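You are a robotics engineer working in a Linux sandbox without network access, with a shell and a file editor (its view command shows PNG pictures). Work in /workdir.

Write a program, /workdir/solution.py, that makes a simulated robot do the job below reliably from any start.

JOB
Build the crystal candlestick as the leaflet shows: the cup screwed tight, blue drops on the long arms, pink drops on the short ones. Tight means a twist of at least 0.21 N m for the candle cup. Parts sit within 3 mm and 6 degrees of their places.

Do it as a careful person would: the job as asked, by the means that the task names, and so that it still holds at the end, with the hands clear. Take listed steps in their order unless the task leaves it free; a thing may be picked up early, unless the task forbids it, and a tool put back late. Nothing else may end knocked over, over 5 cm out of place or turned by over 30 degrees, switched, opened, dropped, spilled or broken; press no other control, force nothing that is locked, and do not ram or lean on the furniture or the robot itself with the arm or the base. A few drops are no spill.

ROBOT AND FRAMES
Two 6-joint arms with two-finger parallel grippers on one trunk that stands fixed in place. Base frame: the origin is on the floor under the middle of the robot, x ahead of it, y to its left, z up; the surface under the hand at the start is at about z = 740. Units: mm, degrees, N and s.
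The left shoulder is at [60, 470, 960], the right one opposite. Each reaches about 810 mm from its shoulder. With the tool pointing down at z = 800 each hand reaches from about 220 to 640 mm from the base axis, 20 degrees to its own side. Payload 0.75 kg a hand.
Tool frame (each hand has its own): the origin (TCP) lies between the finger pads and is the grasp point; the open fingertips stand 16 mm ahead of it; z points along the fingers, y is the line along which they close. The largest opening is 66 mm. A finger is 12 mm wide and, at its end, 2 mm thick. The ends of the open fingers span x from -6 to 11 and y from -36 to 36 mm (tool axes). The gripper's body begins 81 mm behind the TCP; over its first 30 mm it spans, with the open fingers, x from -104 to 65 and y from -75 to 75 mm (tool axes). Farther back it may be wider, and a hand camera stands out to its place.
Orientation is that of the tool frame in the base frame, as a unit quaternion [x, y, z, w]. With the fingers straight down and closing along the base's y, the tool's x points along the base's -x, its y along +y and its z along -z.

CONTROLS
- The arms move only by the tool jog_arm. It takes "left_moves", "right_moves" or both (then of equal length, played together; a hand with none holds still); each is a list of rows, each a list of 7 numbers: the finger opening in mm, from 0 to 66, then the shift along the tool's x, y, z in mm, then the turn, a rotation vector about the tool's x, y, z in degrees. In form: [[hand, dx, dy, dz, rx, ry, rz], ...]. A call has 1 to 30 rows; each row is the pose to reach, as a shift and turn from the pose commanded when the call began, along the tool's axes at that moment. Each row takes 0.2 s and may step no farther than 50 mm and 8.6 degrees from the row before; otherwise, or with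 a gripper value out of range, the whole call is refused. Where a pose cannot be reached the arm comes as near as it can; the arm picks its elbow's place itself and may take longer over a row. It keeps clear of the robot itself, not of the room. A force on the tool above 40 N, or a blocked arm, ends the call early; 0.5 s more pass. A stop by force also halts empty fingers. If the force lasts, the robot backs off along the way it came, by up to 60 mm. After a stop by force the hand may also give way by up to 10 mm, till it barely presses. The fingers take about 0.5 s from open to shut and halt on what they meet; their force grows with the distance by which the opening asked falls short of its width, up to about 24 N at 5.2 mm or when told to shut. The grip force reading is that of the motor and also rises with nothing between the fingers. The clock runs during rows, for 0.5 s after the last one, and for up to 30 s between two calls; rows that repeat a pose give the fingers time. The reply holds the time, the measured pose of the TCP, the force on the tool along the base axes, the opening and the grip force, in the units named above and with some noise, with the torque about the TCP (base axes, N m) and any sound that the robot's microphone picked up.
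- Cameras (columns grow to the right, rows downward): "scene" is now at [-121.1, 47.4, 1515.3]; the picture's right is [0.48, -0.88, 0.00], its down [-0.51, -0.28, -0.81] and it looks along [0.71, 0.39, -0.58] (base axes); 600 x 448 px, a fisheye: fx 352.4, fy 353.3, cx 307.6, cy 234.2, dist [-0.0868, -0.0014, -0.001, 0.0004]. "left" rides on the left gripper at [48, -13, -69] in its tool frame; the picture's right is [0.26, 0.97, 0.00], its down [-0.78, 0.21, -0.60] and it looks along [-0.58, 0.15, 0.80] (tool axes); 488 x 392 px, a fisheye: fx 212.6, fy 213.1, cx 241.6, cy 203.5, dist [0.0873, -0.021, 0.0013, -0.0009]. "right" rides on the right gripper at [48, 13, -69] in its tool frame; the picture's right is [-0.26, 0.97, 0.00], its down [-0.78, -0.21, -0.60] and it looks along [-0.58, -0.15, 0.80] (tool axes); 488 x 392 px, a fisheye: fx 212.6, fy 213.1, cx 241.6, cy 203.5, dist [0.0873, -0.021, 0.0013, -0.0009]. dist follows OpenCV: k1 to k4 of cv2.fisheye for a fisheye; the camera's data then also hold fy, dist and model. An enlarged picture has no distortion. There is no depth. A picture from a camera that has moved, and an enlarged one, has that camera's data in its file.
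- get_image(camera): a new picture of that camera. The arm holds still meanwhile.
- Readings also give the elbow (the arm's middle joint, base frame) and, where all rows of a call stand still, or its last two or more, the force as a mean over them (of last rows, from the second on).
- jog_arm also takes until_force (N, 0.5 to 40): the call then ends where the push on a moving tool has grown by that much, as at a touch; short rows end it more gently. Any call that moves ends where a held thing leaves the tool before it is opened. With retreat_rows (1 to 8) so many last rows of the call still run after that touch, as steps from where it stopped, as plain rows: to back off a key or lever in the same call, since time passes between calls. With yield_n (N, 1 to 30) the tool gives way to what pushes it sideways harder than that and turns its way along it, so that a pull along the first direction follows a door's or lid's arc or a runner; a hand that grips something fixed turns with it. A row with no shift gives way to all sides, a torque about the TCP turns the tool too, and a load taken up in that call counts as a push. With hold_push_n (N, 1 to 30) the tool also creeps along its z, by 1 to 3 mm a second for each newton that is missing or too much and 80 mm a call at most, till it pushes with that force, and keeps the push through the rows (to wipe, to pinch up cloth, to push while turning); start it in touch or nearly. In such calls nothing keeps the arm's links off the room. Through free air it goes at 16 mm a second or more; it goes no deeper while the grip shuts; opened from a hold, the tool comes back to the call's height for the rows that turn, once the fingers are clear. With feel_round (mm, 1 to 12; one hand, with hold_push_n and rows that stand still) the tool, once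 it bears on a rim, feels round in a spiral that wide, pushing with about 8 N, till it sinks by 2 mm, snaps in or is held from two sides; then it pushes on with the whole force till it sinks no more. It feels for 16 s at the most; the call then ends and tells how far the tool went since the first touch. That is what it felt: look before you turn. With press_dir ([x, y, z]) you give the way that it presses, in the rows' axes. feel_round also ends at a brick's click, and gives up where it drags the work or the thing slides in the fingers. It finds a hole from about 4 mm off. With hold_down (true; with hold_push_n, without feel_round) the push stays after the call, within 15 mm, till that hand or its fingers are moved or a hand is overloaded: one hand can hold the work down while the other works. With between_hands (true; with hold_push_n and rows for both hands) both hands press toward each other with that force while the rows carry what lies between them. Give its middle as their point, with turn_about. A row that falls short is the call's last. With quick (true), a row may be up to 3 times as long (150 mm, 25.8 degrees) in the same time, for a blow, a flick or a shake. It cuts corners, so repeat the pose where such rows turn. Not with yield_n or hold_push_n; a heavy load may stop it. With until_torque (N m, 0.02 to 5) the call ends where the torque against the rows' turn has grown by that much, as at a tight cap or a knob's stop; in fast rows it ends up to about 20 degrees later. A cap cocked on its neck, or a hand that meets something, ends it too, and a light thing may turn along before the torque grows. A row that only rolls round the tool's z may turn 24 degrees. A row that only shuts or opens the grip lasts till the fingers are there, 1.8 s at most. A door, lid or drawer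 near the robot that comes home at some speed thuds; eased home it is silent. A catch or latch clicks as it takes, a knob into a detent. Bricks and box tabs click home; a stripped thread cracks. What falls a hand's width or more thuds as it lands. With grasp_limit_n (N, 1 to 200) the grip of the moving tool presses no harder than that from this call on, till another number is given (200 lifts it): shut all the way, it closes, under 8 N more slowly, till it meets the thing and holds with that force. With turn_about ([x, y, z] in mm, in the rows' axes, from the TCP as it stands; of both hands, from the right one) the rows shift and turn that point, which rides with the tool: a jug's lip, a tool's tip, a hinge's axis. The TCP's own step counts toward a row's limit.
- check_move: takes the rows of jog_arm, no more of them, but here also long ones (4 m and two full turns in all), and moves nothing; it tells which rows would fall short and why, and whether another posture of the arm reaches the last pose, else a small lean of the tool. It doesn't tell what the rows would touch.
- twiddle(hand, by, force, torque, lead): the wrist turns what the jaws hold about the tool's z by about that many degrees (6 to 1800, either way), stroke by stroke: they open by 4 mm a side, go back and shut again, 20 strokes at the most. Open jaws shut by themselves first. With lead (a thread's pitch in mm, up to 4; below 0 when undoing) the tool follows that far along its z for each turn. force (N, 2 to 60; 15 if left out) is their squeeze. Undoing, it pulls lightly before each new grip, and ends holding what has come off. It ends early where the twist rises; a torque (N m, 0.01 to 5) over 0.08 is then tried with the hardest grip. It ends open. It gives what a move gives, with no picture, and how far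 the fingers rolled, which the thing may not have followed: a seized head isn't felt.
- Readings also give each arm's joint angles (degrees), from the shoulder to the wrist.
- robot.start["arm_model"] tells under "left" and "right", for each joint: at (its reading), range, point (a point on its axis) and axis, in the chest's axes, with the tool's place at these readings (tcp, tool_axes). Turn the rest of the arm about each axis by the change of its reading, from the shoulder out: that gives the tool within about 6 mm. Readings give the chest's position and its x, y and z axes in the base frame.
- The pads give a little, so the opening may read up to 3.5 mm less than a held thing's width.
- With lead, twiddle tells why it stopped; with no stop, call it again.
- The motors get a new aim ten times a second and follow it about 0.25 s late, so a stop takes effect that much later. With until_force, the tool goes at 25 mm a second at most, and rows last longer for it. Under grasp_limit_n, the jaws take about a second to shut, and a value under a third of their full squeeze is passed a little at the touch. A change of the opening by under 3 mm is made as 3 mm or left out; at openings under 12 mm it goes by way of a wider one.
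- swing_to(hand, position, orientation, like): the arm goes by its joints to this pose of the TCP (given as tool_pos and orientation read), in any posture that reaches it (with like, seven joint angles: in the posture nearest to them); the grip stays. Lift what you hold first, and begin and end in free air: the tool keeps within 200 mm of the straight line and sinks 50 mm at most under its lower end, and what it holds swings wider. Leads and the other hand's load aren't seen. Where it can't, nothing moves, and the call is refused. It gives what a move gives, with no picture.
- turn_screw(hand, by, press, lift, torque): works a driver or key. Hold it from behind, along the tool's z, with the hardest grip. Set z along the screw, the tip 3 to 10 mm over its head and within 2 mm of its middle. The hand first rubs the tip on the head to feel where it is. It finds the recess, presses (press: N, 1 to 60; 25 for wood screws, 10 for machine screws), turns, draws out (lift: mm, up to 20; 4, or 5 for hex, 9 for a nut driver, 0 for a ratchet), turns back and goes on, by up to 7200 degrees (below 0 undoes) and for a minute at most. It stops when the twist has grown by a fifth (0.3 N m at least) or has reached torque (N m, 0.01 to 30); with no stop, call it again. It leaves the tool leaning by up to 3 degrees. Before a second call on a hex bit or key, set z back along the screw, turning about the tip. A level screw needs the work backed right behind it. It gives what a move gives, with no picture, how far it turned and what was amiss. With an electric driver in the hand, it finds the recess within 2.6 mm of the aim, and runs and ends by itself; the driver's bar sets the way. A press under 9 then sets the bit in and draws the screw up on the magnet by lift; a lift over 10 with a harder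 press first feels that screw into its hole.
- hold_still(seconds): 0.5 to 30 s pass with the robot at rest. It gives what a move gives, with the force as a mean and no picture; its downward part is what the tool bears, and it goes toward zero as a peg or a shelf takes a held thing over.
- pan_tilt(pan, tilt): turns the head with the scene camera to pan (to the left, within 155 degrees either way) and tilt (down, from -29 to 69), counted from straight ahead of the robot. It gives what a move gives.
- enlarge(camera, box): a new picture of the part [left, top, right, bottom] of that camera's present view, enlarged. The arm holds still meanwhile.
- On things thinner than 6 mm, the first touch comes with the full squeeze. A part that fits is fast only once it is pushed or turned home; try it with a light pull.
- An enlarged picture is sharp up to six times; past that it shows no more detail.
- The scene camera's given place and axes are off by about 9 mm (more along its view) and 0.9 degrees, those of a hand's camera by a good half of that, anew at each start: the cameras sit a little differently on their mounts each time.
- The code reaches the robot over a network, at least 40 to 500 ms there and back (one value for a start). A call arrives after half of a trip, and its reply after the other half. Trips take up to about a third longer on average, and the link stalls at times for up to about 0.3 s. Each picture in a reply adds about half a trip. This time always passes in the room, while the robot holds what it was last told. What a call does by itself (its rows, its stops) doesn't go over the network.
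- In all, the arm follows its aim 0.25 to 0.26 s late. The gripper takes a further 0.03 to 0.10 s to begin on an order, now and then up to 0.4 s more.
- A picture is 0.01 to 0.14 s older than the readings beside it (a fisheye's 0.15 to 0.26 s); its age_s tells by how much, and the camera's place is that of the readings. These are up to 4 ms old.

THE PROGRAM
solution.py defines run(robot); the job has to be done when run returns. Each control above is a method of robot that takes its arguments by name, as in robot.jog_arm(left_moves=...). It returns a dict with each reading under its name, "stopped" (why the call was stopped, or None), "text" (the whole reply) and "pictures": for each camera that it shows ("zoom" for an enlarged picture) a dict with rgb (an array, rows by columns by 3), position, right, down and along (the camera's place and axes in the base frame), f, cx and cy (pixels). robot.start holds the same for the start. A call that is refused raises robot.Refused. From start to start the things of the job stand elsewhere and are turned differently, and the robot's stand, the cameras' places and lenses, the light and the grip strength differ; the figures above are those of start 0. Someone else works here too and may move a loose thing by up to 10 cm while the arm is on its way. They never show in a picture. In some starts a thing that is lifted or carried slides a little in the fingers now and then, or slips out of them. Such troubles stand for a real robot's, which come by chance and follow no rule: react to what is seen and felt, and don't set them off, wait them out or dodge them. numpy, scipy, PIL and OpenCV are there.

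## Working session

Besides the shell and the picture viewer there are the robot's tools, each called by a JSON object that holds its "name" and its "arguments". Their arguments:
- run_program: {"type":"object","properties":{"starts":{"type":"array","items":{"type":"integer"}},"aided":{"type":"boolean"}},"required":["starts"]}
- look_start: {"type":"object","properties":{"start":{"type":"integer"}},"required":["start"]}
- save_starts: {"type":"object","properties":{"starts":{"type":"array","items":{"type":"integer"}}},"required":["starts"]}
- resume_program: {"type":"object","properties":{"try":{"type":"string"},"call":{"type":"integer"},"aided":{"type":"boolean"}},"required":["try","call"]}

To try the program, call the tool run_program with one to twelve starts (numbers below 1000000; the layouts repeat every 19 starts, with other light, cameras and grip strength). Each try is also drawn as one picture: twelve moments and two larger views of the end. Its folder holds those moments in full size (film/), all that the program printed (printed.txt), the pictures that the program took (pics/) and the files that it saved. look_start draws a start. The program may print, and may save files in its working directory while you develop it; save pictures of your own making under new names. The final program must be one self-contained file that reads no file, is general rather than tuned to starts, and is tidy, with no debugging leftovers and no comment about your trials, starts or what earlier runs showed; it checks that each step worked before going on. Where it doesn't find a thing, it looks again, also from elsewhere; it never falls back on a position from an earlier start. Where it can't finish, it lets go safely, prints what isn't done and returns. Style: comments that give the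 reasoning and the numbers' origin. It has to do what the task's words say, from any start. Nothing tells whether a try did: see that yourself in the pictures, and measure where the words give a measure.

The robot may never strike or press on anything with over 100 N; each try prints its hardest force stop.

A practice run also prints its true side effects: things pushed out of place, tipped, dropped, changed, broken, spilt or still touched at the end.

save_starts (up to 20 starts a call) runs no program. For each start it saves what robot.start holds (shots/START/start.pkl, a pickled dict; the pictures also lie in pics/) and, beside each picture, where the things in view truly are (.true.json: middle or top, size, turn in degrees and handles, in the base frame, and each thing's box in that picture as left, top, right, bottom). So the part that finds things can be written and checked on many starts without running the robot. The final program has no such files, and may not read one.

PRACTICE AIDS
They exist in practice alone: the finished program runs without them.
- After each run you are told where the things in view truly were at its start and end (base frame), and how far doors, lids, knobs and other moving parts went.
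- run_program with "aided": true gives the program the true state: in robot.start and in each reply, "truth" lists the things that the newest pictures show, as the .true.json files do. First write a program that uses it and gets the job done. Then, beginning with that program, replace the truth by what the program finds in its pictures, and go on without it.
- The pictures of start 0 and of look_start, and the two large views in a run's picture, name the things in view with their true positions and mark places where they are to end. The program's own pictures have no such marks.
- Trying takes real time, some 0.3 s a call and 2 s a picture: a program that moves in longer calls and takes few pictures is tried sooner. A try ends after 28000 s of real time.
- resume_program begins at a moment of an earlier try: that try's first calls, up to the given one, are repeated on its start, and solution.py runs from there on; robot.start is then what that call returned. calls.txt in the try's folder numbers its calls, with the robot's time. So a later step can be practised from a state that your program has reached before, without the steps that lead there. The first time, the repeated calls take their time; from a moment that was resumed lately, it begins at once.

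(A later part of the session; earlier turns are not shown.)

```bash
cd /workdir && cat src/i_job.py
```

```text
# ---------------------------------------------------------------- the leaflet's steps

# Heights over the table of a part's underside: where it first meets the candlestick, and where
# it comes to sit. The cup stops on its thread's first turn, 4 mm over the crown's hub.
CUP_SEAT = CROWN_SEAT + HUB_HEIGHT
MEETS = {'round bead': STEM_TOP, 'long bead': STEM_TOP, 'crown': STEM_TOP, 'cup': STEM_TOP,
         'candle': CUP_SEAT + 31}
SEAT = {'round bead': COLLAR_TOP, 'long bead': COLLAR_TOP + 42, 'crown': CROWN_SEAT,
        'cup': CUP_SEAT + 4, 'candle': CUP_SEAT + 14}
STEM_END = lathe([(8, 110), (8, STEM_TOP)], 4)
PITCH = 1.0
ON_HOOK = spread([1.5, 1.5, 0.5], 3)      # doubt about a drop just hung
BEFORE_HOOK = 30, 20      # where a ring starts for its hook: this far beyond it and this high
# Each turn of the candlestick shakes the drops inward by some 0.2 mm. They are hung that much
# farther out for each turn that they have ahead, about four for the blue and one for the pink.
CREEP = {'blue': 0.8, 'pink': 0.2}
# N m: a little over the 0.21 asked for, and so much over it that one reading leaves no doubt.
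TIGHT, AMPLY_TIGHT = 0.22, 0.27


def on_hook(colour, hook, beyond=-8.0, height=-4.5, flip=0.0):
    """A drop's pose in the crown's frame, its ring's centre that far beyond the arm's end and that
    high. Left out, they give the middle of the notch, where the ring rests on the arm."""
    outward = hook * 45 * DEG
    return upright((ARM_LENGTH[colour] + beyond) * level(outward)
                   + (height + RING_RADIUS - DROP_HEIGHT[colour]) * Z, outward + flip)


def hanging_cost(hand, colour, crown, hook, flip, grip, points, least=CLEARANCE):
    """The cost of bringing a drop to this hook with this grip, and of leaving it there."""
    seated, before = (crown.pose @ on_hook(colour, hook, *where, flip) for where in ((-8, -4), BEFORE_HOOK))
    if PLATFORM.distance(before[:3, 3]) < 25:
        return np.inf
    return pose_cost(hand, [seated @ grip, before @ grip, backed(seated @ grip, 45)], points,
                     opening_for(colour), least)


class Job(Bench):

    def __init__(self, robot):
        super().__init__(robot)
        self.tightened, self.drops_checked = 0.0, False

    def place_foot(self):
        foot = self.part('foot')
        if foot.missing:
            raise Setback('the foot is nowhere to be seen')
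        self.site, in_way = building_site(self.world, self.table)
        for thing in in_way:
            self.set_aside(thing)
        if level_distance(self.site, foot.place) > 5:
            goals = turned(self.site)
            hand = self.fetch(foot, goals, 15)
            if not hand:
                raise Setback('the foot is out of reach')
            self.set_down(hand, goals)

    def foot_placed(self):
        return self.site is not None and (self.part('long bead').built_in or
                                          level_distance(self.part('foot').place, self.site) < 25)

    def sight_candlestick(self, hand, turned=False):
        """Finds it by the crown once that is on."""
        foot, crown = self.part('foot'), self.part('crown')
        foot.loosen(LEFT_ALONE)
        if not crown.built_in:
            return self.sight(hand, foot)
        picture = hand.picture_of(crown, margin=5 + 20 * turned)
        # Even with long and short arms mixed up, over half of the crown's outline fits.
        if not turned and self.world.fit(picture, crown, 0.8):
            return
        poses = [upright(foot.place, foot.yaw + angle * DEG) for angle in range(-45, 45, 10)]
        _, pose = self.world.best_fit(picture, crown, poses, LET_GO + LEFT_ALONE, 0.6, foot)
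        if pose is None:
            raise Setback('the candlestick is not where it was')
        # Quarter turns leave the crown alike; the drops that hang on it tell them apart.
        drops = [thing for thing in self.world.things if thing.parent is crown]
        merits = {}
        for yaw in heading(pose[:, 0]) + np.arange(4) * 90 * DEG:
            expected = np.cos(yaw - heading(poses[4][:, 0]))
            foot.put(upright(on_table(pose)[:3, 3], yaw), LET_GO)
            merits[yaw] = 0.2 * expected + sum(self.world.colour_share(picture, d) for d in drops)
        DBG.say('   quarters', np.array(list(merits.values())), 'off by', wrapped(max(merits, key=merits.get) - heading(poses[4][:, 0])) / DEG - 5)  #D
        foot.put(upright(foot.place, max(merits, key=merits.get)), LET_GO)
        self.world.fit(picture, crown)

    def mount(self, kind):
        """Puts a bead, the crown, the cup or the candle onto the candlestick from above."""
        thing, foot = self.part(kind), self.part('foot')
        top, seat = MEETS[kind], SEAT[kind]
        # The stem's end would reach the gripper's body before the round bead is quite down.
        lowest = seat + 16 * (kind == 'round bead')
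        goals = turned(foot.place + lowest * Z, 90 if kind == 'crown' else 15, foot.yaw)
        hand = self.fetch(thing, goals, top + 30 - lowest)
        if not hand:
            return self.set_aside(thing)    # to where it can be taken better next time
        DBG.step('bring', thing.kind)  #D
        _, goal = best_setting(hand, kind, inverse(thing.own), goals, top + 30 - lowest)
        yaw = heading(goal[:, 0]) - foot.yaw

        def tool(height, shift=0.0):
            return upright(foot.place + height * Z + shift, foot.yaw + yaw) @ inverse(thing.own)

        for attempt in range(5):
            # After two misses the aim itself is in doubt, so it is then tried round about.
            self.aim_at_stem(hand, tool, top, 1.6 * (attempt > 1) * level(attempt * 120 * DEG))
            if self.lower(hand, top, lowest):
                break
            hand.move(shifted(hand.tool, (top + 15 + TABLE - thing.place[2]) * Z), 0.3, learn=False)
        else:
            raise Setback(f'the {kind} does not go into its place')
        self.let_go(hand, upright(seat * Z, thing.yaw - foot.yaw),
                    spread(0.3, [0.3, 0.3, 1.5]), foot)
        hand.move(shifted(hand.tool, (top + 35 - lowest) * Z))
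        self.sight_candlestick(hand)
        self.confirm(hand, thing)

    def aim_at_stem(self, hand, tool, top, shift):
        """Looks at the stem past the part, from two heights, and ends 6 mm over it."""
        thing, foot, crown = hand.held, self.part('foot'), self.part('crown')
        aside = -level(heading(tool(top)[:, 0]))
        aside *= next((share for share in (1, 0.7, 0.4)
                       if np.isfinite(strain(hand, tool(top + 30, 30 * share * aside), 3))), 0)
        self.reach(hand, tool(top + 30, 30 * aside))
        self.check_hold(hand)
        self.sight_candlestick(hand)
        hand.move(tool(top + 12, 20 * aside))
        hand.look(*((crown,) if crown.built_in else (foot, STEM_END)))
        hand.look(thing)
        hand.move(tool(top + 6, shift), 0.3)
        hand.look(crown if crown.built_in else foot)
        hand.settle(tool(top + 6, shift), 0.7)
        DBG.mark(self, 'over ' + thing.kind)  #D

    def lower(self, hand, top, lowest):
        """Straight down in stages; False if the part stays up."""
        thing, foot = hand.held, self.part('foot')
        start = shifted(hand.tool_at(hand.wanted), (TABLE - thing.place[2]) * Z)
        for height in sorted({max(lowest, top - 7), max(lowest, top - 20), lowest}, reverse=True):
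            hand.move(shifted(start, height * Z), 0.12 if height > top - 25 else 0.3, learn=False)
            last = height == lowest and thing.kind != 'round bead'
            if last or thing.place[2] > TABLE + height + 3:
                hand.press(3, 4)
            DBG.say('   down to', height, 'is at', thing.place - foot.place, hand.reply[hand.name + '_contact_force'], DBG.rel(self, thing))  #D
            if thing.place[2] > TABLE + height + (1.8 if thing.kind == 'cup' else 4):
                return False
        return True

    def grip_cup(self, roll):
        """Grips the cup from straight above, with the wrist wound to this angle."""
        cup = self.part('cup')

        def tool(hand, rise, roll):
            q = hand.joints_to(upright(cup.place + rise * Z) @ grip_pose('cup', 0, 0))
            return hand.tool_at(np.r_[q[:5], MIRROR[hand.name] * roll])

        hand = self.nearer_hand(cup.place)
        if np.linalg.norm(hand.tool[:3, 3] - cup.place) > 45:
            hand.grip = opening_for('cup')
            self.reach(hand, tool(hand, 55, 0))
            self.sight_candlestick(hand)
            hand.move(tool(hand, 0, 0))
        hand.roll(roll - MIRROR[hand.name] * hand.wanted[5], 22 * DEG)
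        self.sight_candlestick(hand)
        hand.move(tool(hand, 0, roll), 0.3)
        hand.settle(tool(hand, 0, roll), 0.8)
        hand.fingers(0)
        if not hand.grips('cup'):
            raise Setback(f'the fingers shut to {hand.opening:.0f} mm on the cup')
        return hand

    def leave_cup(self, hand):
        hand.fingers(opening_for('cup'))
        hand.move(backed(hand.tool, 55), learn=False)

    def screw_cup(self):
        """Runs the cup down in long strokes, then tightens it in small steps.

        By its own weight the foot holds only some 0.13 N m, so the hand bears down on it as it
        turns: with 3 to 6 N, since from about 9 N the fingers slide down the cup.
        """
        cup, foot = self.part('cup'), self.part('foot')
        for _ in range(9):
            hand = self.grip_cup(-150 * DEG)
            hand.press(2)
            seated = hand.roll(300 * DEG, 6 * DEG, until_torque=0.1)['stopped']
            DBG.say('   stroke', hand.q[5] / DEG, DBG.rel(self, cup))  #D
            cup.base = upright(max(CUP_SEAT, cup.base[2, 3] - PITCH * 300 / 360) * Z)
            if seated:
                break
            hand.fingers(opening_for('cup'))
        self.leave_cup(hand)
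        cup.base = upright(CUP_SEAT * Z)
        DBG.mark(self, 'seated')  #D
        for attempt in range(8):
            hand = self.grip_cup((20 * attempt - 90) * DEG)
            hand.press(3.5 + 0.4 * attempt)
            most = 0.0
            for _ in range(16):
                hand.roll(2 * DEG, DEG)
                twist = hand.twist()
                most = max(most, twist)
                if most >= AMPLY_TIGHT or (most > 0.1 and twist < most - 0.08):
                    break
            DBG.say('   tightened', most, DBG.rel(self, cup))  #D
            self.leave_cup(hand)
            self.tightened = max(self.tightened, most)
            if most >= AMPLY_TIGHT:
                return
        if self.tightened < TIGHT:
            raise Setback('the cup does not get tight')

    def turn_candlestick(self, angle):
        """By the cup and clockwise, which can only tighten it. With most of the weight taken up,
        the foot turns more easily than the cup does between the fingers."""
        DBG.step('turn by', angle / DEG)  #D
        foot, hand = self.part('foot'), self.grip_cup(-angle / 2)
        before = hand.q[5]
        hand.press(-4)
        DBG.say('   lifted', DBG.rel(self, foot))  #D
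        hand.roll(angle + 2 * DEG, 3 * DEG)
        DBG.say('   turned', DBG.rel(self, foot), hand.twist())  #D
        foot.put(upright(foot.place, foot.yaw - abs(hand.q[5] - before)), LET_GO)
        hand.press(1)
        self.leave_cup(hand)
        self.sight_candlestick(hand, turned=True)

    def way_to_hang(self, drop, hooks):
        """The best (cost, hand, grip, hook, flip) to bring this drop to one of the hooks."""
        crown, points, best = self.part('crown'), self.world.obstacles([drop]), (np.inf,)
        for cost, hand, yaw, tilt in ways_to_take(self.hands, drop):
            grip = grip_pose(drop.kind, yaw, tilt)
            for hook, flip in itertools.product(hooks, (0, np.pi)):
                total = cost + hanging_cost(hand, drop.kind, crown, hook, flip, grip, points)
                if total < best[0]:
                    best = total, hand, grip, hook, flip
        return best

    def turn_for(self, drop, best_way):
        """First turns the candlestick if that makes the best way much easier; returns that way."""
        foot = self.part('foot')
        if best_way()[0] > 3:
            stood, costs = foot.base, {}
            for angle in np.arange(0, 290, 15) * DEG:
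                foot.base = nudged(stood, np.r_[0, 0, 0, -angle * Z])
                costs[angle] = best_way()[0] + angle / 2 + (angle > 0)
            foot.base = stood
            if min(costs, key=costs.get):
                self.turn_candlestick(min(costs, key=costs.get))
        cost, *way = best_way()
        if np.isinf(cost):
            raise Setback(f'the hook of the {drop.name} is out of reach')
        DBG.mark(self, 'drop cost %.1f' % cost)  #D
        return way

    def hang(self, colour):
        """Hangs the nearest drop of this colour."""
        drops = [drop for drop in self.world.all(colour) if not (drop.built_in or drop.missing)]
        if not drops:
            raise Setback(f'no {colour} drop is to be seen')
        drop = min(drops, key=lambda drop: drop.place[0])
        taken = [round(heading(other.own[:3, 3]) / (45 * DEG)) % 8
                 for other in self.world.all(colour) if other.built_in]
        hooks = [hook for hook in range(colour == 'pink', 8, 2) if hook not in taken]
        hand, grip, hook, flip = self.turn_for(drop, partial(self.way_to_hang, drop, hooks))
        self.take(hand, drop, grip)
        hand.move(shifted(hand.tool, 32 * Z), 0.25)
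        self.thread(hand, hook, flip)
        self.release_drop(hand, on_hook(colour, hook, flip=flip))
        self.centre_drop(hand, drop, grip, CREEP[colour])

    def release_drop(self, hand, seat):
        DBG.say('   threaded', DBG.rel(self, hand.held))  #D
        hand.move(shifted(hand.tool_at(hand.wanted), -8 * Z), 0.1, learn=False)
        self.let_go(hand, seat, ON_HOOK, self.part('crown'))
        hand.move(backed(hand.tool, 45), 0.3)

    def centre_drop(self, hand, drop, grip, lead=0.0):
        """Shifts a hanging drop till it is that far outward of its notch's middle.

        The ring can slide along the notch by 4 mm either way; all else gravity sets right.
        """
        seat = drop.base
        for attempt in range(4):
            off = self.measure_hanging(hand, drop)[0] - lead
            if (abs(off) < 1.6 and lean_of(drop.pose) < 5 * DEG) or attempt == 3:
                return
            outward = level(heading(drop.place - self.part('foot').place))
            self.take(hand, drop, grip)
            lifted = shifted(hand.tool, 7 * Z)
            hand.move(lifted, 0.12)
            hand.settle(shifted(lifted, -off * outward), 0.6)
            self.release_drop(hand, seat)

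    def stray_drops(self):
        """Measures all drops from two sides; returns those near the limits of 3 mm and 6 degrees."""
        crown = self.part('crown')
        hand, seen = self.nearer_hand(crown.place), set()
        drops = [thing for thing in self.world.things if thing.parent is crown]
        for drop in drops:
            drop.put(drop.base, ON_HOOK, crown)
        for tool in varied(hand, viewpoints(hand, crown.place, 110), 3):
            self.reach(hand, tool)
            self.sight_candlestick(hand)
            seen.update(drop for drop in drops if self.look_at_hook(hand, drop, drop.base, False))
        for drop in drops:
            if drop not in seen:
                self.confirm(hand, drop)
            DBG.say('   inspected', drop.kind, drop in seen, self.off_seat(drop, drop.base, drop.pivot), self.creep(drop), lean_of(drop.pose) / DEG, DBG.rel(self, drop))  #D
        return [drop for drop in drops
                if np.linalg.norm(self.creep(drop)) > 2.5 or lean_of(drop.pose) > 5 * DEG]

    def way_to_shift(self, drop):
        """The best (cost, hand, grip) to take a drop that hangs."""
        return min(((cost, hand, grip_pose(drop.kind, yaw, tilt))
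                    for cost, hand, yaw, tilt in ways_to_take(self.hands, drop)),
                   key=lambda way: way[0], default=(np.inf,))

    def check_drops(self):
        """Turning the candlestick shakes the drops that already hang, so all are looked over."""
        for _ in range(3):
            strays = self.stray_drops()
            if not strays:
                break
            for drop in strays:
                hand, grip = self.turn_for(drop, partial(self.way_to_shift, drop))
                hand.grip = opening_for(drop.kind)
                self.reach(hand, backed(drop.pose @ grip, 45))
                drop.put(drop.base, ON_HOOK, drop.parent)
                self.centre_drop(hand, drop, grip)
        self.drops_checked = True

    def off_seat(self, drop, seat, point):
        """How far this point of the drop lies outward, sideways and up from where it belongs."""
        crown = self.part('crown')
        off = carry(inverse(crown.pose) @ drop.pose, point) - carry(seat, point)
        return off @ turn(heading(seat[:3, 3]) * Z)

    def creep(self, drop):
        """The like for the middle of a hanging drop."""
        return self.off_seat(drop, drop.base, DROP_HEIGHT[drop.kind] / 2 * Z)

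    def look_at_hook(self, hand, drop, seat, whole=True):
        """The whole crown, then arm and drop in one picture, so that the camera's errors cancel."""
        crown = self.part('crown')
        if whole:
            self.part('foot').loosen(LEFT_ALONE / 4)
            hand.look(crown)
        around = carry(inverse(drop.pose) @ crown.pose @ seat, lathe([(20, DROP_HEIGHT[drop.kind])], 4))
        picture = hand.picture_of(drop, np.vstack([HULLS[drop.kind].corners, around]))
        return self.world.fit(picture, crown) and self.world.fit(picture, drop)

    def thread(self, hand, hook, flip):
        """Brings the ring over the arm's end post, and ends with it 8 mm over its seat."""
        crown, drop = self.part('crown'), hand.held
        seat = on_hook(drop.kind, hook, flip=flip)

        def tool(beyond, height):
            return crown.pose @ on_hook(drop.kind, hook, beyond, height, flip) @ inverse(drop.own)

        for _ in range(3):
            self.reach(hand, tool(*BEFORE_HOOK))
            self.check_hold(hand)
            self.sight_candlestick(hand)
            if np.isinf(hanging_cost(hand, drop.kind, crown, hook, flip, inverse(drop.own),
                                     self.world.obstacles(), BAREST)):
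                raise Setback(f'the {drop.name} has to be taken anew')
            if np.linalg.norm(between(hand.tool, tool(*BEFORE_HOOK)) / spread(10, 6)) > 1:
                continue
            # The ring clears the arm's end post, 8 mm high, with its centre 4 mm up.
            hand.move(tool(10, 4), 0.3)
            self.look_at_hook(hand, drop, seat)
            hand.settle(tool(10, 4), 1.0)
            DBG.say('   before', DBG.rel(self, drop))  #D
            outside = hand.tool
            hand.move(tool(-8, 4), 0.12)
            drop.loosen(IN_FINGERS)
            if (self.look_at_hook(hand, drop, seat)
                    and (abs(self.off_seat(drop, seat, drop.pivot) - 8.5 * Z) < [4.5, 4.5, 5]).all()):
                hand.settle(tool(-8, 3), 0.8, 3)
                return
            DBG.say('   NOT THREADED', self.off_seat(drop, seat, drop.pivot), DBG.rel(self, drop))  #D
            hand.move(outside, 0.12)
            hand.move(tool(*BEFORE_HOOK), 0.3)
        raise Setback(f'the {drop.name} does not go onto its hook')

    def measure_hanging(self, hand, drop):
        """Its creep. The hand that hung it looks along the arm, so it also looks from across."""
        ring = carry(drop.pose, drop.pivot)
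        outward = level(heading(ring - self.part('foot').place))

        def along_arm(tool):
            ray = carry(tool, hand.mount[:3, 3]) - ring
            return abs(ray @ outward) / np.linalg.norm(ray)

        seen = self.look_at_hook(hand, drop, drop.base)
        for tool in sorted(viewpoints(hand, ring, 85), key=along_arm)[:1]:
            self.reach(hand, tool)
            seen = self.look_at_hook(hand, drop, drop.base) or seen
        if not seen:
            self.confirm(hand, drop)
        DBG.say('   released', self.creep(drop), self.off_seat(drop, drop.base, drop.pivot), lean_of(drop.pose) / DEG, DBG.rel(self, drop))  #D
        return self.creep(drop)

    def steps(self):
        """For each step: its name, whether it is done, and how it is done."""
        yield 'find the parts', self.table is not None, self.find_all
        yield 'stand the foot within reach', self.foot_placed(), self.place_foot
        for kind in ('round bead', 'long bead', 'crown', 'cup'):
            yield f'put on the {kind}', self.part(kind).built_in, partial(self.mount, kind)
        yield 'screw the cup tight', self.tightened >= TIGHT, self.screw_cup
        for colour, number in itertools.product(DROP_HEIGHT, range(1, 5)):
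            hung = sum(drop.built_in for drop in self.world.all(colour))
            yield f'hang {colour} drop {number}', hung >= number, partial(self.hang, colour)
        yield 'look the drops over', self.drops_checked, self.check_drops
        yield 'put in the candle', self.part('candle').built_in, partial(self.mount, 'candle')
        yield 'take the hands away', all(hand.parked for hand in self.hands), self.overview

    def open_steps(self):
        return [(name, step) for name, done, step in self.steps() if not done]

    def attempt(self, name, action):
        try:
            action()
        except (Setback, self.robot.Refused) as why:
            print(f'Could not {name}: {why}.')
            DBG.step('SETBACK', name, why)  #D
            return False
        return True

    def build(self):
        """Always takes the first step that is not done, and each five times at the most."""
        tries = Counter()
        while self.open_steps():
            name, step = self.open_steps()[0]
            tries[name] += 1
            if tries[name] > 5:
                break
            DBG.mark(self, name)  #D
            if not self.attempt(name, step):
                if not any(self.attempt('clear the hands', self.recover) for _ in range(3)):
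                    break
        DBG.final(self)  #D
        if self.open_steps():
            print('Not done:', ', '.join(name for name, _ in self.open_steps()))
        else:
            print(f'The candlestick is built; the cup took {self.tightened:.2f} N m.')


def run(robot):
    robot = DBG.start(robot)  #D
    Job(robot).build()
```

```bash
cd /workdir && cat src/d_world.py src/e_survey.py
```

```text
# ---------------------------------------------------------------- what is known

# Doubt about a part (mm, degrees) that stands on the table, beyond that about x, y and yaw.
STANDING = spread([0, 0, 0.1], [0.15, 0.15, 0])
IN_HOLE = spread([0.7, 0.7, 0.3], [1, 1, 2])
# The share by which a part's size in a picture misleads about its distance: facets, soft edges.
SIZE_DOUBT = {'round bead': 0.03, 'long bead': 0.035, 'blue': 0.01, 'pink': 0.01, 'cup': 0.015,
              'candle': 0.01}
# What the arm's model leaves unexplained; it is new after some 15 degrees of joint travel.
LOCAL_ERROR, LOCAL_SPAN = spread(0.5, 0.2), 15 * DEG


NOWHERE = frame([0, 0, -1000])     # where a part is kept while it can't be found


class Filter:
    """Errors of all poses in one vector, with their covariance."""

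    def __init__(self):
        self.x, self.cov = np.zeros(0), np.zeros((0, 0))

    def add(self, doubt):
        slot = slice(len(self.x), len(self.x) + len(doubt))
        self.x, self.cov = np.pad(self.x, (0, len(doubt))), np.pad(self.cov, (0, len(doubt)))
        self.fade(slot, 0, doubt)
        return slot

    def fade(self, slot, kept, doubt):
        """Keeps a share of these errors and adds new doubt to them."""
        self.x[slot] *= kept
        self.cov[slot] *= kept
        self.cov[:, slot] *= kept
        self.cov[slot, slot] += np.diag(np.square(doubt))

    def rates(self, slot, block_of_rates):
        """A 6 by n matrix: the twist about the origin for each unit of error."""
        rates = np.zeros((6, len(self.x)))
        rates[:, slot] = block_of_rates
        return rates


class Thing:
    """A part. Its parent is the hand that holds it, the part that it rests on, or None.

    Its error is a twist along the parent's axes about the point where it is gripped, since that
    is where it would swing in the fingers or on a hook.
    """

    def __init__(self, errors, kind, pose=NOWHERE, doubt=STANDING, parent=None):
        self.errors, self.kind, self.slot = errors, kind, errors.add(doubt)
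        self.base, self.parent = pose, parent
        self.name = kind + ' drop' * (kind in DROP_HEIGHT)
        self.pivot = GRIPS[kind][0] * Z if kind in GRIPS else np.zeros(3)

    def put(self, pose, doubt, parent=None):
        """Starts afresh from this pose, given in the parent's frame if there is one."""
        self.errors.fade(self.slot, 0, doubt)
        self.base, self.parent = pose, parent

    def loosen(self, doubt):
        self.errors.fade(self.slot, 1, doubt)

    @property
    def root(self):
        return self.parent.root if isinstance(self.parent, Thing) else self

    @property
    def built_in(self):
        return self.root is not self and self.root.kind == 'foot'

    @property
    def missing(self):
        return self.root.base is NOWHERE

    @property
    def hand(self):
        return self.root.parent

    @property
    def own(self):
        return nudged(self.base @ frame(self.pivot), self.errors.x[self.slot]) @ frame(-self.pivot)

    @property
    def pose(self):
        return self.parent.pose @ self.own if self.parent else self.own

    @property
    def place(self):
        return self.pose[:3, 3]

    @property
    def yaw(self):
        return heading(self.pose[:, 0])

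    def rates(self):
        pivot = carry(self.pose, self.pivot)
        if not self.parent:
            return self.errors.rates(self.slot, lever(pivot))
        return (self.parent.rates()
                + self.errors.rates(self.slot, lever(pivot, self.parent.pose[:3, :3])))

    def solids(self):
        pose = self.pose
        return [(piece, pose) for piece in SHAPES[self.kind]]

    def marks(self):
        """The solids by which it is known in a picture, and the things that they belong to."""
        return self.solids(), [self]


class Holder(Thing):
    """Its wood is too like the table, so it is known by the prisms that stick out of it."""

    def __init__(self, errors, colour):
        super().__init__(errors, colour + ' holder')
        self.drops = [Thing(errors, colour, hole, IN_HOLE, self) for hole in HOLES]

    def marks(self):
        drops = [drop for drop in self.drops if drop.parent is self]
        return [(PRISMS[drop.kind], drop.pose) for drop in drops], drops


class HeadCamera:
    """The scene camera; the manual has it off by 9 mm, more along its view, and by 0.9 degrees."""

    def __init__(self, errors, data):
        self.errors, self.name, self.lens, self.white = errors, 'scene', data, None
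        self.slot, self.given = errors.add(spread([7, 7, 14], 0.8)), camera_pose(data)

    @property
    def eye(self):
        return self.given @ nudged(np.eye(4), self.errors.x[self.slot])

    def eye_rates(self):
        eye = self.eye
        return self.errors.rates(self.slot, lever(eye[:3, 3], eye[:3, :3]))


class ArmModel:
    """Where an arm's tool and camera truly are for the joint angles q that it reads.

    The errors: each joint's zero and its bending under weight, the shoulder's pose, the camera's
    mount, and a small rest that changes from place to place.
    """

    def __init__(self, errors, side, start):
        self.errors, self.name, self.lens = errors, side, start['pictures'][side]
        self.white, self.payload, self.opening = None, 0.0, start[side + '_grip_width']
        self.q = self.seen_at = joints_for(side, self.pose_in(start))
        self.mount = inverse(self.pose_in(start)) @ camera_pose(self.lens)
        self.zeros = errors.add(np.array([0.7, 0.7, 0.7, 2.5, 2.5, 2.5]) * DEG)
        self.bending = errors.add(np.array([0, 0.06, 0.12, 0.6, 0.6, 0.6]) * DEG)
        self.shoulder = errors.add(spread(5, 0.5))
        self.local = errors.add(LOCAL_ERROR)
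        self.camera = errors.add(spread([4, 4, 8], 0.5))      # most along its view

    def pose_in(self, reply):
        return frame(reply[self.name + '_tool_pos'],
                     Rotation.from_quat(reply[self.name + '_orientation']).as_matrix())

    def age(self):
        """Before a picture: forgets the local error as far as the arm has moved since the last."""
        kept = np.exp(-0.5 * np.sum((self.q - self.seen_at) ** 2) / LOCAL_SPAN ** 2)
        kept = min(kept, 0.98)
        self.errors.fade(self.local, kept, LOCAL_ERROR * np.sqrt(1 - kept ** 2))
        self.seen_at = self.q

    def chain(self, q):
        x, shoulder = self.errors.x, frame(SHOULDER[self.name])
        load = gravity_load(*forward(self.name, q), self.payload)
        tool, points, axes = forward(self.name, q + x[self.zeros] + x[self.bending] * load)
        moved = nudged(shoulder, x[self.shoulder]) @ inverse(shoulder)
        return nudged(moved @ tool, x[self.local]), carry(moved, points), axes @ moved[:3, :3].T, load

    def tool_at(self, q):
        return self.chain(q)[0]

    def joints_to(self, tool):
        """The readings at which the tool truly has this pose; just out of range if it's too far."""
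        asked = tool
        for _ in range(4):
            q = joints_for(self.name, asked)
            asked = nudged(asked, between(self.tool_at(q), tool))
        return joints_for(self.name, asked, JOINT_LOW[2] - ELBOW_BEND - 1e-6)

    @property
    def tool(self):
        return self.tool_at(self.q)

    pose = tool     # the frame of what it holds

    @property
    def eye(self):
        return self.tool @ self.mount @ nudged(np.eye(4), self.errors.x[self.camera])

    def rates(self):
        tool, points, axes, load = self.chain(self.q)
        joints = np.c_[np.cross(points, axes), axes].T
        rates = self.errors.rates(self.zeros, joints)
        rates[:, self.bending] = joints * load
        rates[:, self.shoulder], rates[:, self.local] = lever(points[0]), lever(tool[:3, 3])
        return rates

    def eye_rates(self):
        eye = self.eye
        return self.rates() + self.errors.rates(self.camera, lever(eye[:3, 3], eye[:3, :3]))


class Fingertips:
    """A hand's own fingertips as something to fit, which tells where its camera sits."""

    kind = 'fingers'

    def __init__(self, hand):
        self.hand, self.rates = hand, hand.rates

    @property
    def pose(self):
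        return self.hand.tool

    def marks(self):
        return finger_solids(self.hand.tool, self.hand.opening)[::2], []


class World:
    """The parts and the cameras, and the fit that corrects them by a picture."""

    def __init__(self):
        self.errors, self.arms = Filter(), {}
        self.things = [Thing(self.errors, kind) for kind in GRIPS if kind not in DROP_HEIGHT]
        for colour in DROP_HEIGHT:
            holder = Holder(self.errors, colour)
            self.things += [holder] + holder.drops
        self.random = np.random.default_rng(0)
        self.clutter = np.zeros((0, 3))

    def all(self, kind):
        return [thing for thing in self.things if thing.kind == kind]

    def obstacles(self, skip=()):
        return np.vstack([self.clutter] + [carry(thing.pose, SURFACES[thing.kind])
                                           for thing in self.things
                                           if not (thing in skip or thing.hand or thing.missing)])

    def outline(self, picture, thing, pivot, extra):
        """The thing's outline as now expected, nudged by a further twist about the pivot."""
        view = inverse(picture.camera.eye)
        centre = carry(view @ thing.pose, pivot)
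        moved = nudged(frame(centre), extra) @ frame(-centre) @ view
        marks, owners = thing.marks()
        others = [solid for other in self.things if not (other in owners or other.missing)
                  for solid in other.solids()]
        others, keep = others + [(PLATFORM, np.eye(4))], None
        if thing.kind == 'fingers':
            # Only the foremost 30 mm of a finger are as straight as its model.
            def keep(points):
                return abs(carry(inverse(view @ thing.pose), points)[:, 2] - 1) < 17
        else:
            others += [solid for arm in self.arms.values()
                       for solid in finger_solids(arm.tool, arm.opening)]
        return Outline(picture, [(piece, moved @ pose) for piece, pose in marks],
                       [(piece, view @ pose) for piece, pose in others], centre, keep)

    def fit(self, picture, thing, least=0.5):
        """Corrects everything by the thing's outline, if at least that share of it is found.

        This is an iterated Kalman update. What the picture tells is the twist of the thing against
        the camera; a little of it is put down to the picture alone (extra).
        """
        errors, camera = self.errors, picture.camera
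        before, extra = errors.x.copy(), np.zeros(6)
        pivot = np.zeros(3) if thing.kind == 'fingers' else HULLS[thing.kind].centre
        found = 0.0
        for stage in ('search', 'settle', 3, 2.5):
            outline = self.outline(picture, thing, pivot, extra)
            if len(outline) < 20:
                found = 0.0
                break
            eye, centre = camera.eye, carry(thing.pose, pivot)
            rates = np.linalg.solve(lever(centre, eye[:3, :3]), thing.rates() - camera.eye_rates())
            ray = np.r_[carry(inverse(eye), centre), 0, 0, 0]
            pixel = ray[2] / picture.focal / RADIUS.get(thing.kind, 20)
            own_doubt = (np.diag(spread(0.05 + 0.0003 * ray[2], 0.15) ** 2)
                         + np.outer(ray, ray) * (SIZE_DOUBT.get(thing.kind, 0.003) ** 2 + pixel ** 2))
            doubt = rates @ errors.cov @ rates.T + own_doubt
            now = rates @ (errors.x - before) + extra
            if stage == 'search':
                twist = outline.search(doubt, self.random)
            elif stage == 'settle':
                twist = outline.settle(now, doubt, self.random)
            else:
                offset, contrast = outline.edges(stage)
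                miss = offset
                for _ in range(5):
                    # Neighbouring points err alike, so a whole outline counts as 40 at most.
                    weight = (np.clip(contrast / 0.15, 0, 1) ** 2 * min(1, 40 / len(outline))
                              / (outline.blur * (1 + (miss / 2.5 / outline.blur) ** 2)) ** 2)
                    told = outline.across.T * weight @ outline.across
                    twist = np.linalg.solve(np.linalg.inv(doubt) + told,
                                            outline.across.T @ (weight * offset) + told @ now)
                    miss = offset - outline.across @ (twist - now)
                found = np.average((abs(miss) < 2 * outline.blur) & (contrast > 0.04),
                                   weights=1 / outline.blur)
            pull = np.linalg.solve(doubt, twist)
            errors.x, extra = before + errors.cov @ rates.T @ pull, own_doubt @ pull
        share = outline.colour_share() if found else 0.0
        # Deep shade takes the colour away; a clear outline makes up for that.
        good = found >= least and share >= min(0.5, 1.1 - found) and pull @ twist < 40
        DBG.fit(picture, thing, outline, found, good, locals())  #D
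        if not good:
            errors.x = before
            return 0.0
        gain = errors.cov @ rates.T
        errors.cov = errors.cov - gain @ np.linalg.solve(np.eye(6) + told @ doubt, told) @ gain.T
        errors.cov = (errors.cov + errors.cov.T) / 2
        return found * share

    def best_fit(self, picture, thing, poses, doubt, least=0.5, moved=None):
        """Tries the thing, or the one to be moved with it, in each pose: (merit, best found)."""
        errors, moved, best = self.errors, moved or thing, (0.0, None)
        saved = errors.x.copy(), errors.cov.copy(), moved.base
        for pose in poses:
            moved.put(pose, doubt, moved.parent)
            merit = self.fit(picture, thing, least)
            if merit > best[0]:
                best = merit, moved.own
            errors.x, errors.cov, moved.base = saved[0].copy(), saved[1].copy(), saved[2]
        return best

    def colour_share(self, picture, thing):
        """How well the picture bears out that the thing is there; a half if it would be hidden."""
        outline = self.outline(picture, thing, np.zeros(3), np.zeros(6))
        return outline.colour_share() if len(outline) >= 12 else 0.5


# ---------------------------------------------------------------- the table from the head camera

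# Parts are looked for up to this x; beyond it stand the sample and the leaflet.
FARTHEST = 700.0
CELL = 5.0
GRID = np.stack(np.meshgrid(np.arange(150, 950, CELL), np.arange(-550, 600, CELL), [TABLE],
                            indexing='ij'), -1)[:, :, 0]
# For each kind: its telling colour, that colour's height and breadth, and the turns to try.
MARKS = {'foot': ('dark', 15, 20, range(-45, 45, 15)), 'crown': ('gold', 8, 8, range(-45, 45, 10)),
         'round bead': ('purple', 21, 10, [0]), 'long bead': ('teal', 28, 10, [0]),
         'candle': ('red', 35, 10, [0]), 'cup': ('gold', 18, 8, [0]),
         'blue holder': ('blue', 45, 25, range(-60, 61, 15)),
         'pink holder': ('pink', 35, 30, range(-60, 61, 15))}


def enlarge(robot, camera, points, margin=0.0, widest=150):
    """An enlarged picture's data, framing these points with a margin in mm."""
    ahead = carry(inverse(camera.eye), points)
    pixels = fisheye_pixels(camera.lens, ahead)
    size = np.array(camera.lens['rgb'].shape[1::-1])
    half = np.ptp(pixels, axis=0).max() / 2 + margin * camera.lens['f'] / np.linalg.norm(ahead.mean(0))
    half = np.clip(half, size[0] / 12, widest)      # more than six times shows nothing new
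    centre = np.clip((pixels.max(0) + pixels.min(0)) / 2, half + 1, size - half - 1)
    box = np.r_[centre - half, centre + half].round(1).tolist()
    return robot.enlarge(camera=camera.name, box=box)['pictures']['zoom']


def panorama(robot, head):
    """The whole work area in one picture, pieced together from two enlarged ones."""
    tiles = [enlarge(robot, head, block((210, 760), ys, [TABLE]), 20) for ys in ((0, 500), (-460, 40))]
    focal = min(tile['f'] for tile in tiles)
    corners = np.vstack([(np.array([[0, 0], tile['rgb'].shape[1::-1]]) - [tile['cx'], tile['cy']])
                         * focal / tile['f'] for tile in tiles])
    middle, size = -corners.min(0), np.ptp(corners, axis=0).astype(int)
    rgb = np.zeros((size[1], size[0], 3), np.uint8)
    for tile in tiles:
        scale = focal / tile['f']
        warp = np.c_[np.eye(2) * scale, middle - scale * np.array([tile['cx'], tile['cy']])]
        cv2.warpAffine(np.ascontiguousarray(tile['rgb']), warp, tuple(size), rgb,
                       cv2.INTER_LINEAR, cv2.BORDER_TRANSPARENT)
    white = np.mean([table_colour(tile['rgb']) for tile in tiles], axis=0)
    return Picture(head, dict(tiles[0], rgb=rgb, f=focal, cx=middle[0], cy=middle[1]), white)


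class Survey:
    """A wide picture of the table, in which to find parts whose places aren't known."""

    def __init__(self, world, picture):
        self.world, self.picture = world, picture
        _, saturation, value = cv2.split(picture.hsv)
        self.plain = cv2.medianBlur(((saturation < 0.13) & (value > 0.5)).astype(np.uint8), 5)

    def pixels(self, points):
        return self.picture.project(carry(inverse(self.picture.camera.eye), points))

    def from_above(self, image, height=0.0, breadth=1.0):
        """The image's values over GRID at this height, blurred by that breadth."""
        pixels = self.pixels(GRID + height * Z)
        seen = sample(cv2.blur(image.astype(np.float32), (3, 3)), pixels) * self.picture.inside(pixels)
        return cv2.GaussianBlur(seen, (0, 0), breadth / CELL)

    def covered(self, things, grow):
        """The pixels that these things take up, with all that rests on them."""
        mask = np.zeros(self.plain.shape, np.uint8)
        for thing in self.world.things:
            for piece, pose in thing.solids() if thing.root in things else []:
                outline = self.pixels(carry(pose, piece.corners)).round().astype(np.int32)
                cv2.fillConvexPoly(mask, cv2.convexHull(outline), 1)
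        return cv2.dilate(mask, np.ones((2 * grow + 1, 2 * grow + 1), np.uint8))

    def sightings(self, thing, count=5):
        """Places below the strongest patches of its colour that have bare table around."""
        colour, height, breadth, _ = MARKS[thing.kind]
        taken = self.covered([other for other in self.world.things
                              if other is not thing and not other.missing], 2)
        strength = self.from_above(self.picture.mask(colour) * (1 - taken), height, breadth)
        if thing.kind == 'foot':
            strength *= np.sqrt(self.from_above(self.picture.mask('gold'), COLLAR_TOP, 10))
        strength *= np.clip(self.from_above(self.plain | taken, height, 50) / 0.5, 0, 1) ** 4
        peaks = ((strength == cv2.dilate(strength, np.ones((9, 9), np.uint8))) & (strength > 0.005)
                 & (GRID[..., 0] < FARTHEST))
        return GRID[peaks][np.argsort(-strength[peaks])[:count]]

    def find(self, thing):
        """Puts the thing where its outline fits best; leaves it as it was if there is no fit."""
        _, _, breadth, yaws = MARKS[thing.kind]
        doubt = STANDING + spread([max(breadth, 12), 12, 0], [0, 0, 7])
        best, most = None, 0.0
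        for place in self.sightings(thing):
            poses = [upright(place, thing.yaw + yaw * DEG) for yaw in yaws]
            merit, pose = self.world.best_fit(self.picture, thing, poses, doubt)
            if merit > most and pose[0, 3] < FARTHEST:
                best, most = on_table(pose), merit
            if most > 0.8:
                break
        DBG.say('survey', thing.kind, round(most, 2), None if best is None else best[:3, 3].round())  #D
        if best is None:
            return False
        thing.put(best, doubt)
        return self.world.fit(self.picture, thing) > 0

    def map_table(self):
        """Which cells of GRID are open table. The table itself shows no sharp edges, so it ends
        at the nearest ones that aren't the parts'; what stands behind becomes an obstacle."""
        ours = self.covered([thing for thing in self.world.things if not thing.missing], 12)
        soft = cv2.GaussianBlur(self.picture.rgb, (0, 0), 1.2)
        sharp = np.linalg.norm(cv2.morphologyEx(soft, cv2.MORPH_GRADIENT, np.ones((3, 3))), axis=2)
        edges = self.from_above((sharp > 0.13) & (ours == 0), breadth=3) > 0.2
        x, y = GRID[..., 0], GRID[..., 1]
        back = cv2.erode(np.where(edges & (x > 540), x, x.max()).min(0)[None], np.ones((1, 17)))[0]
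        front = np.median(np.where(edges & (x < 330), x, x.min()).max(0))
        # Heights can't be seen, so take it all to rise a little more steeply than the leaflet.
        slope = (x >= back) & (x < back + 170) & (abs(y) < 440)
        self.world.clutter = (GRID + (10 + 1.6 * (x - back))[..., None] * Z)[::3, ::4][slope[::3, ::4]]
        DBG.say('table from', front, 'to', back[30:200:20])  #D
        return (x > front) & (x < back) & (y > -400) & (y < 480)
```

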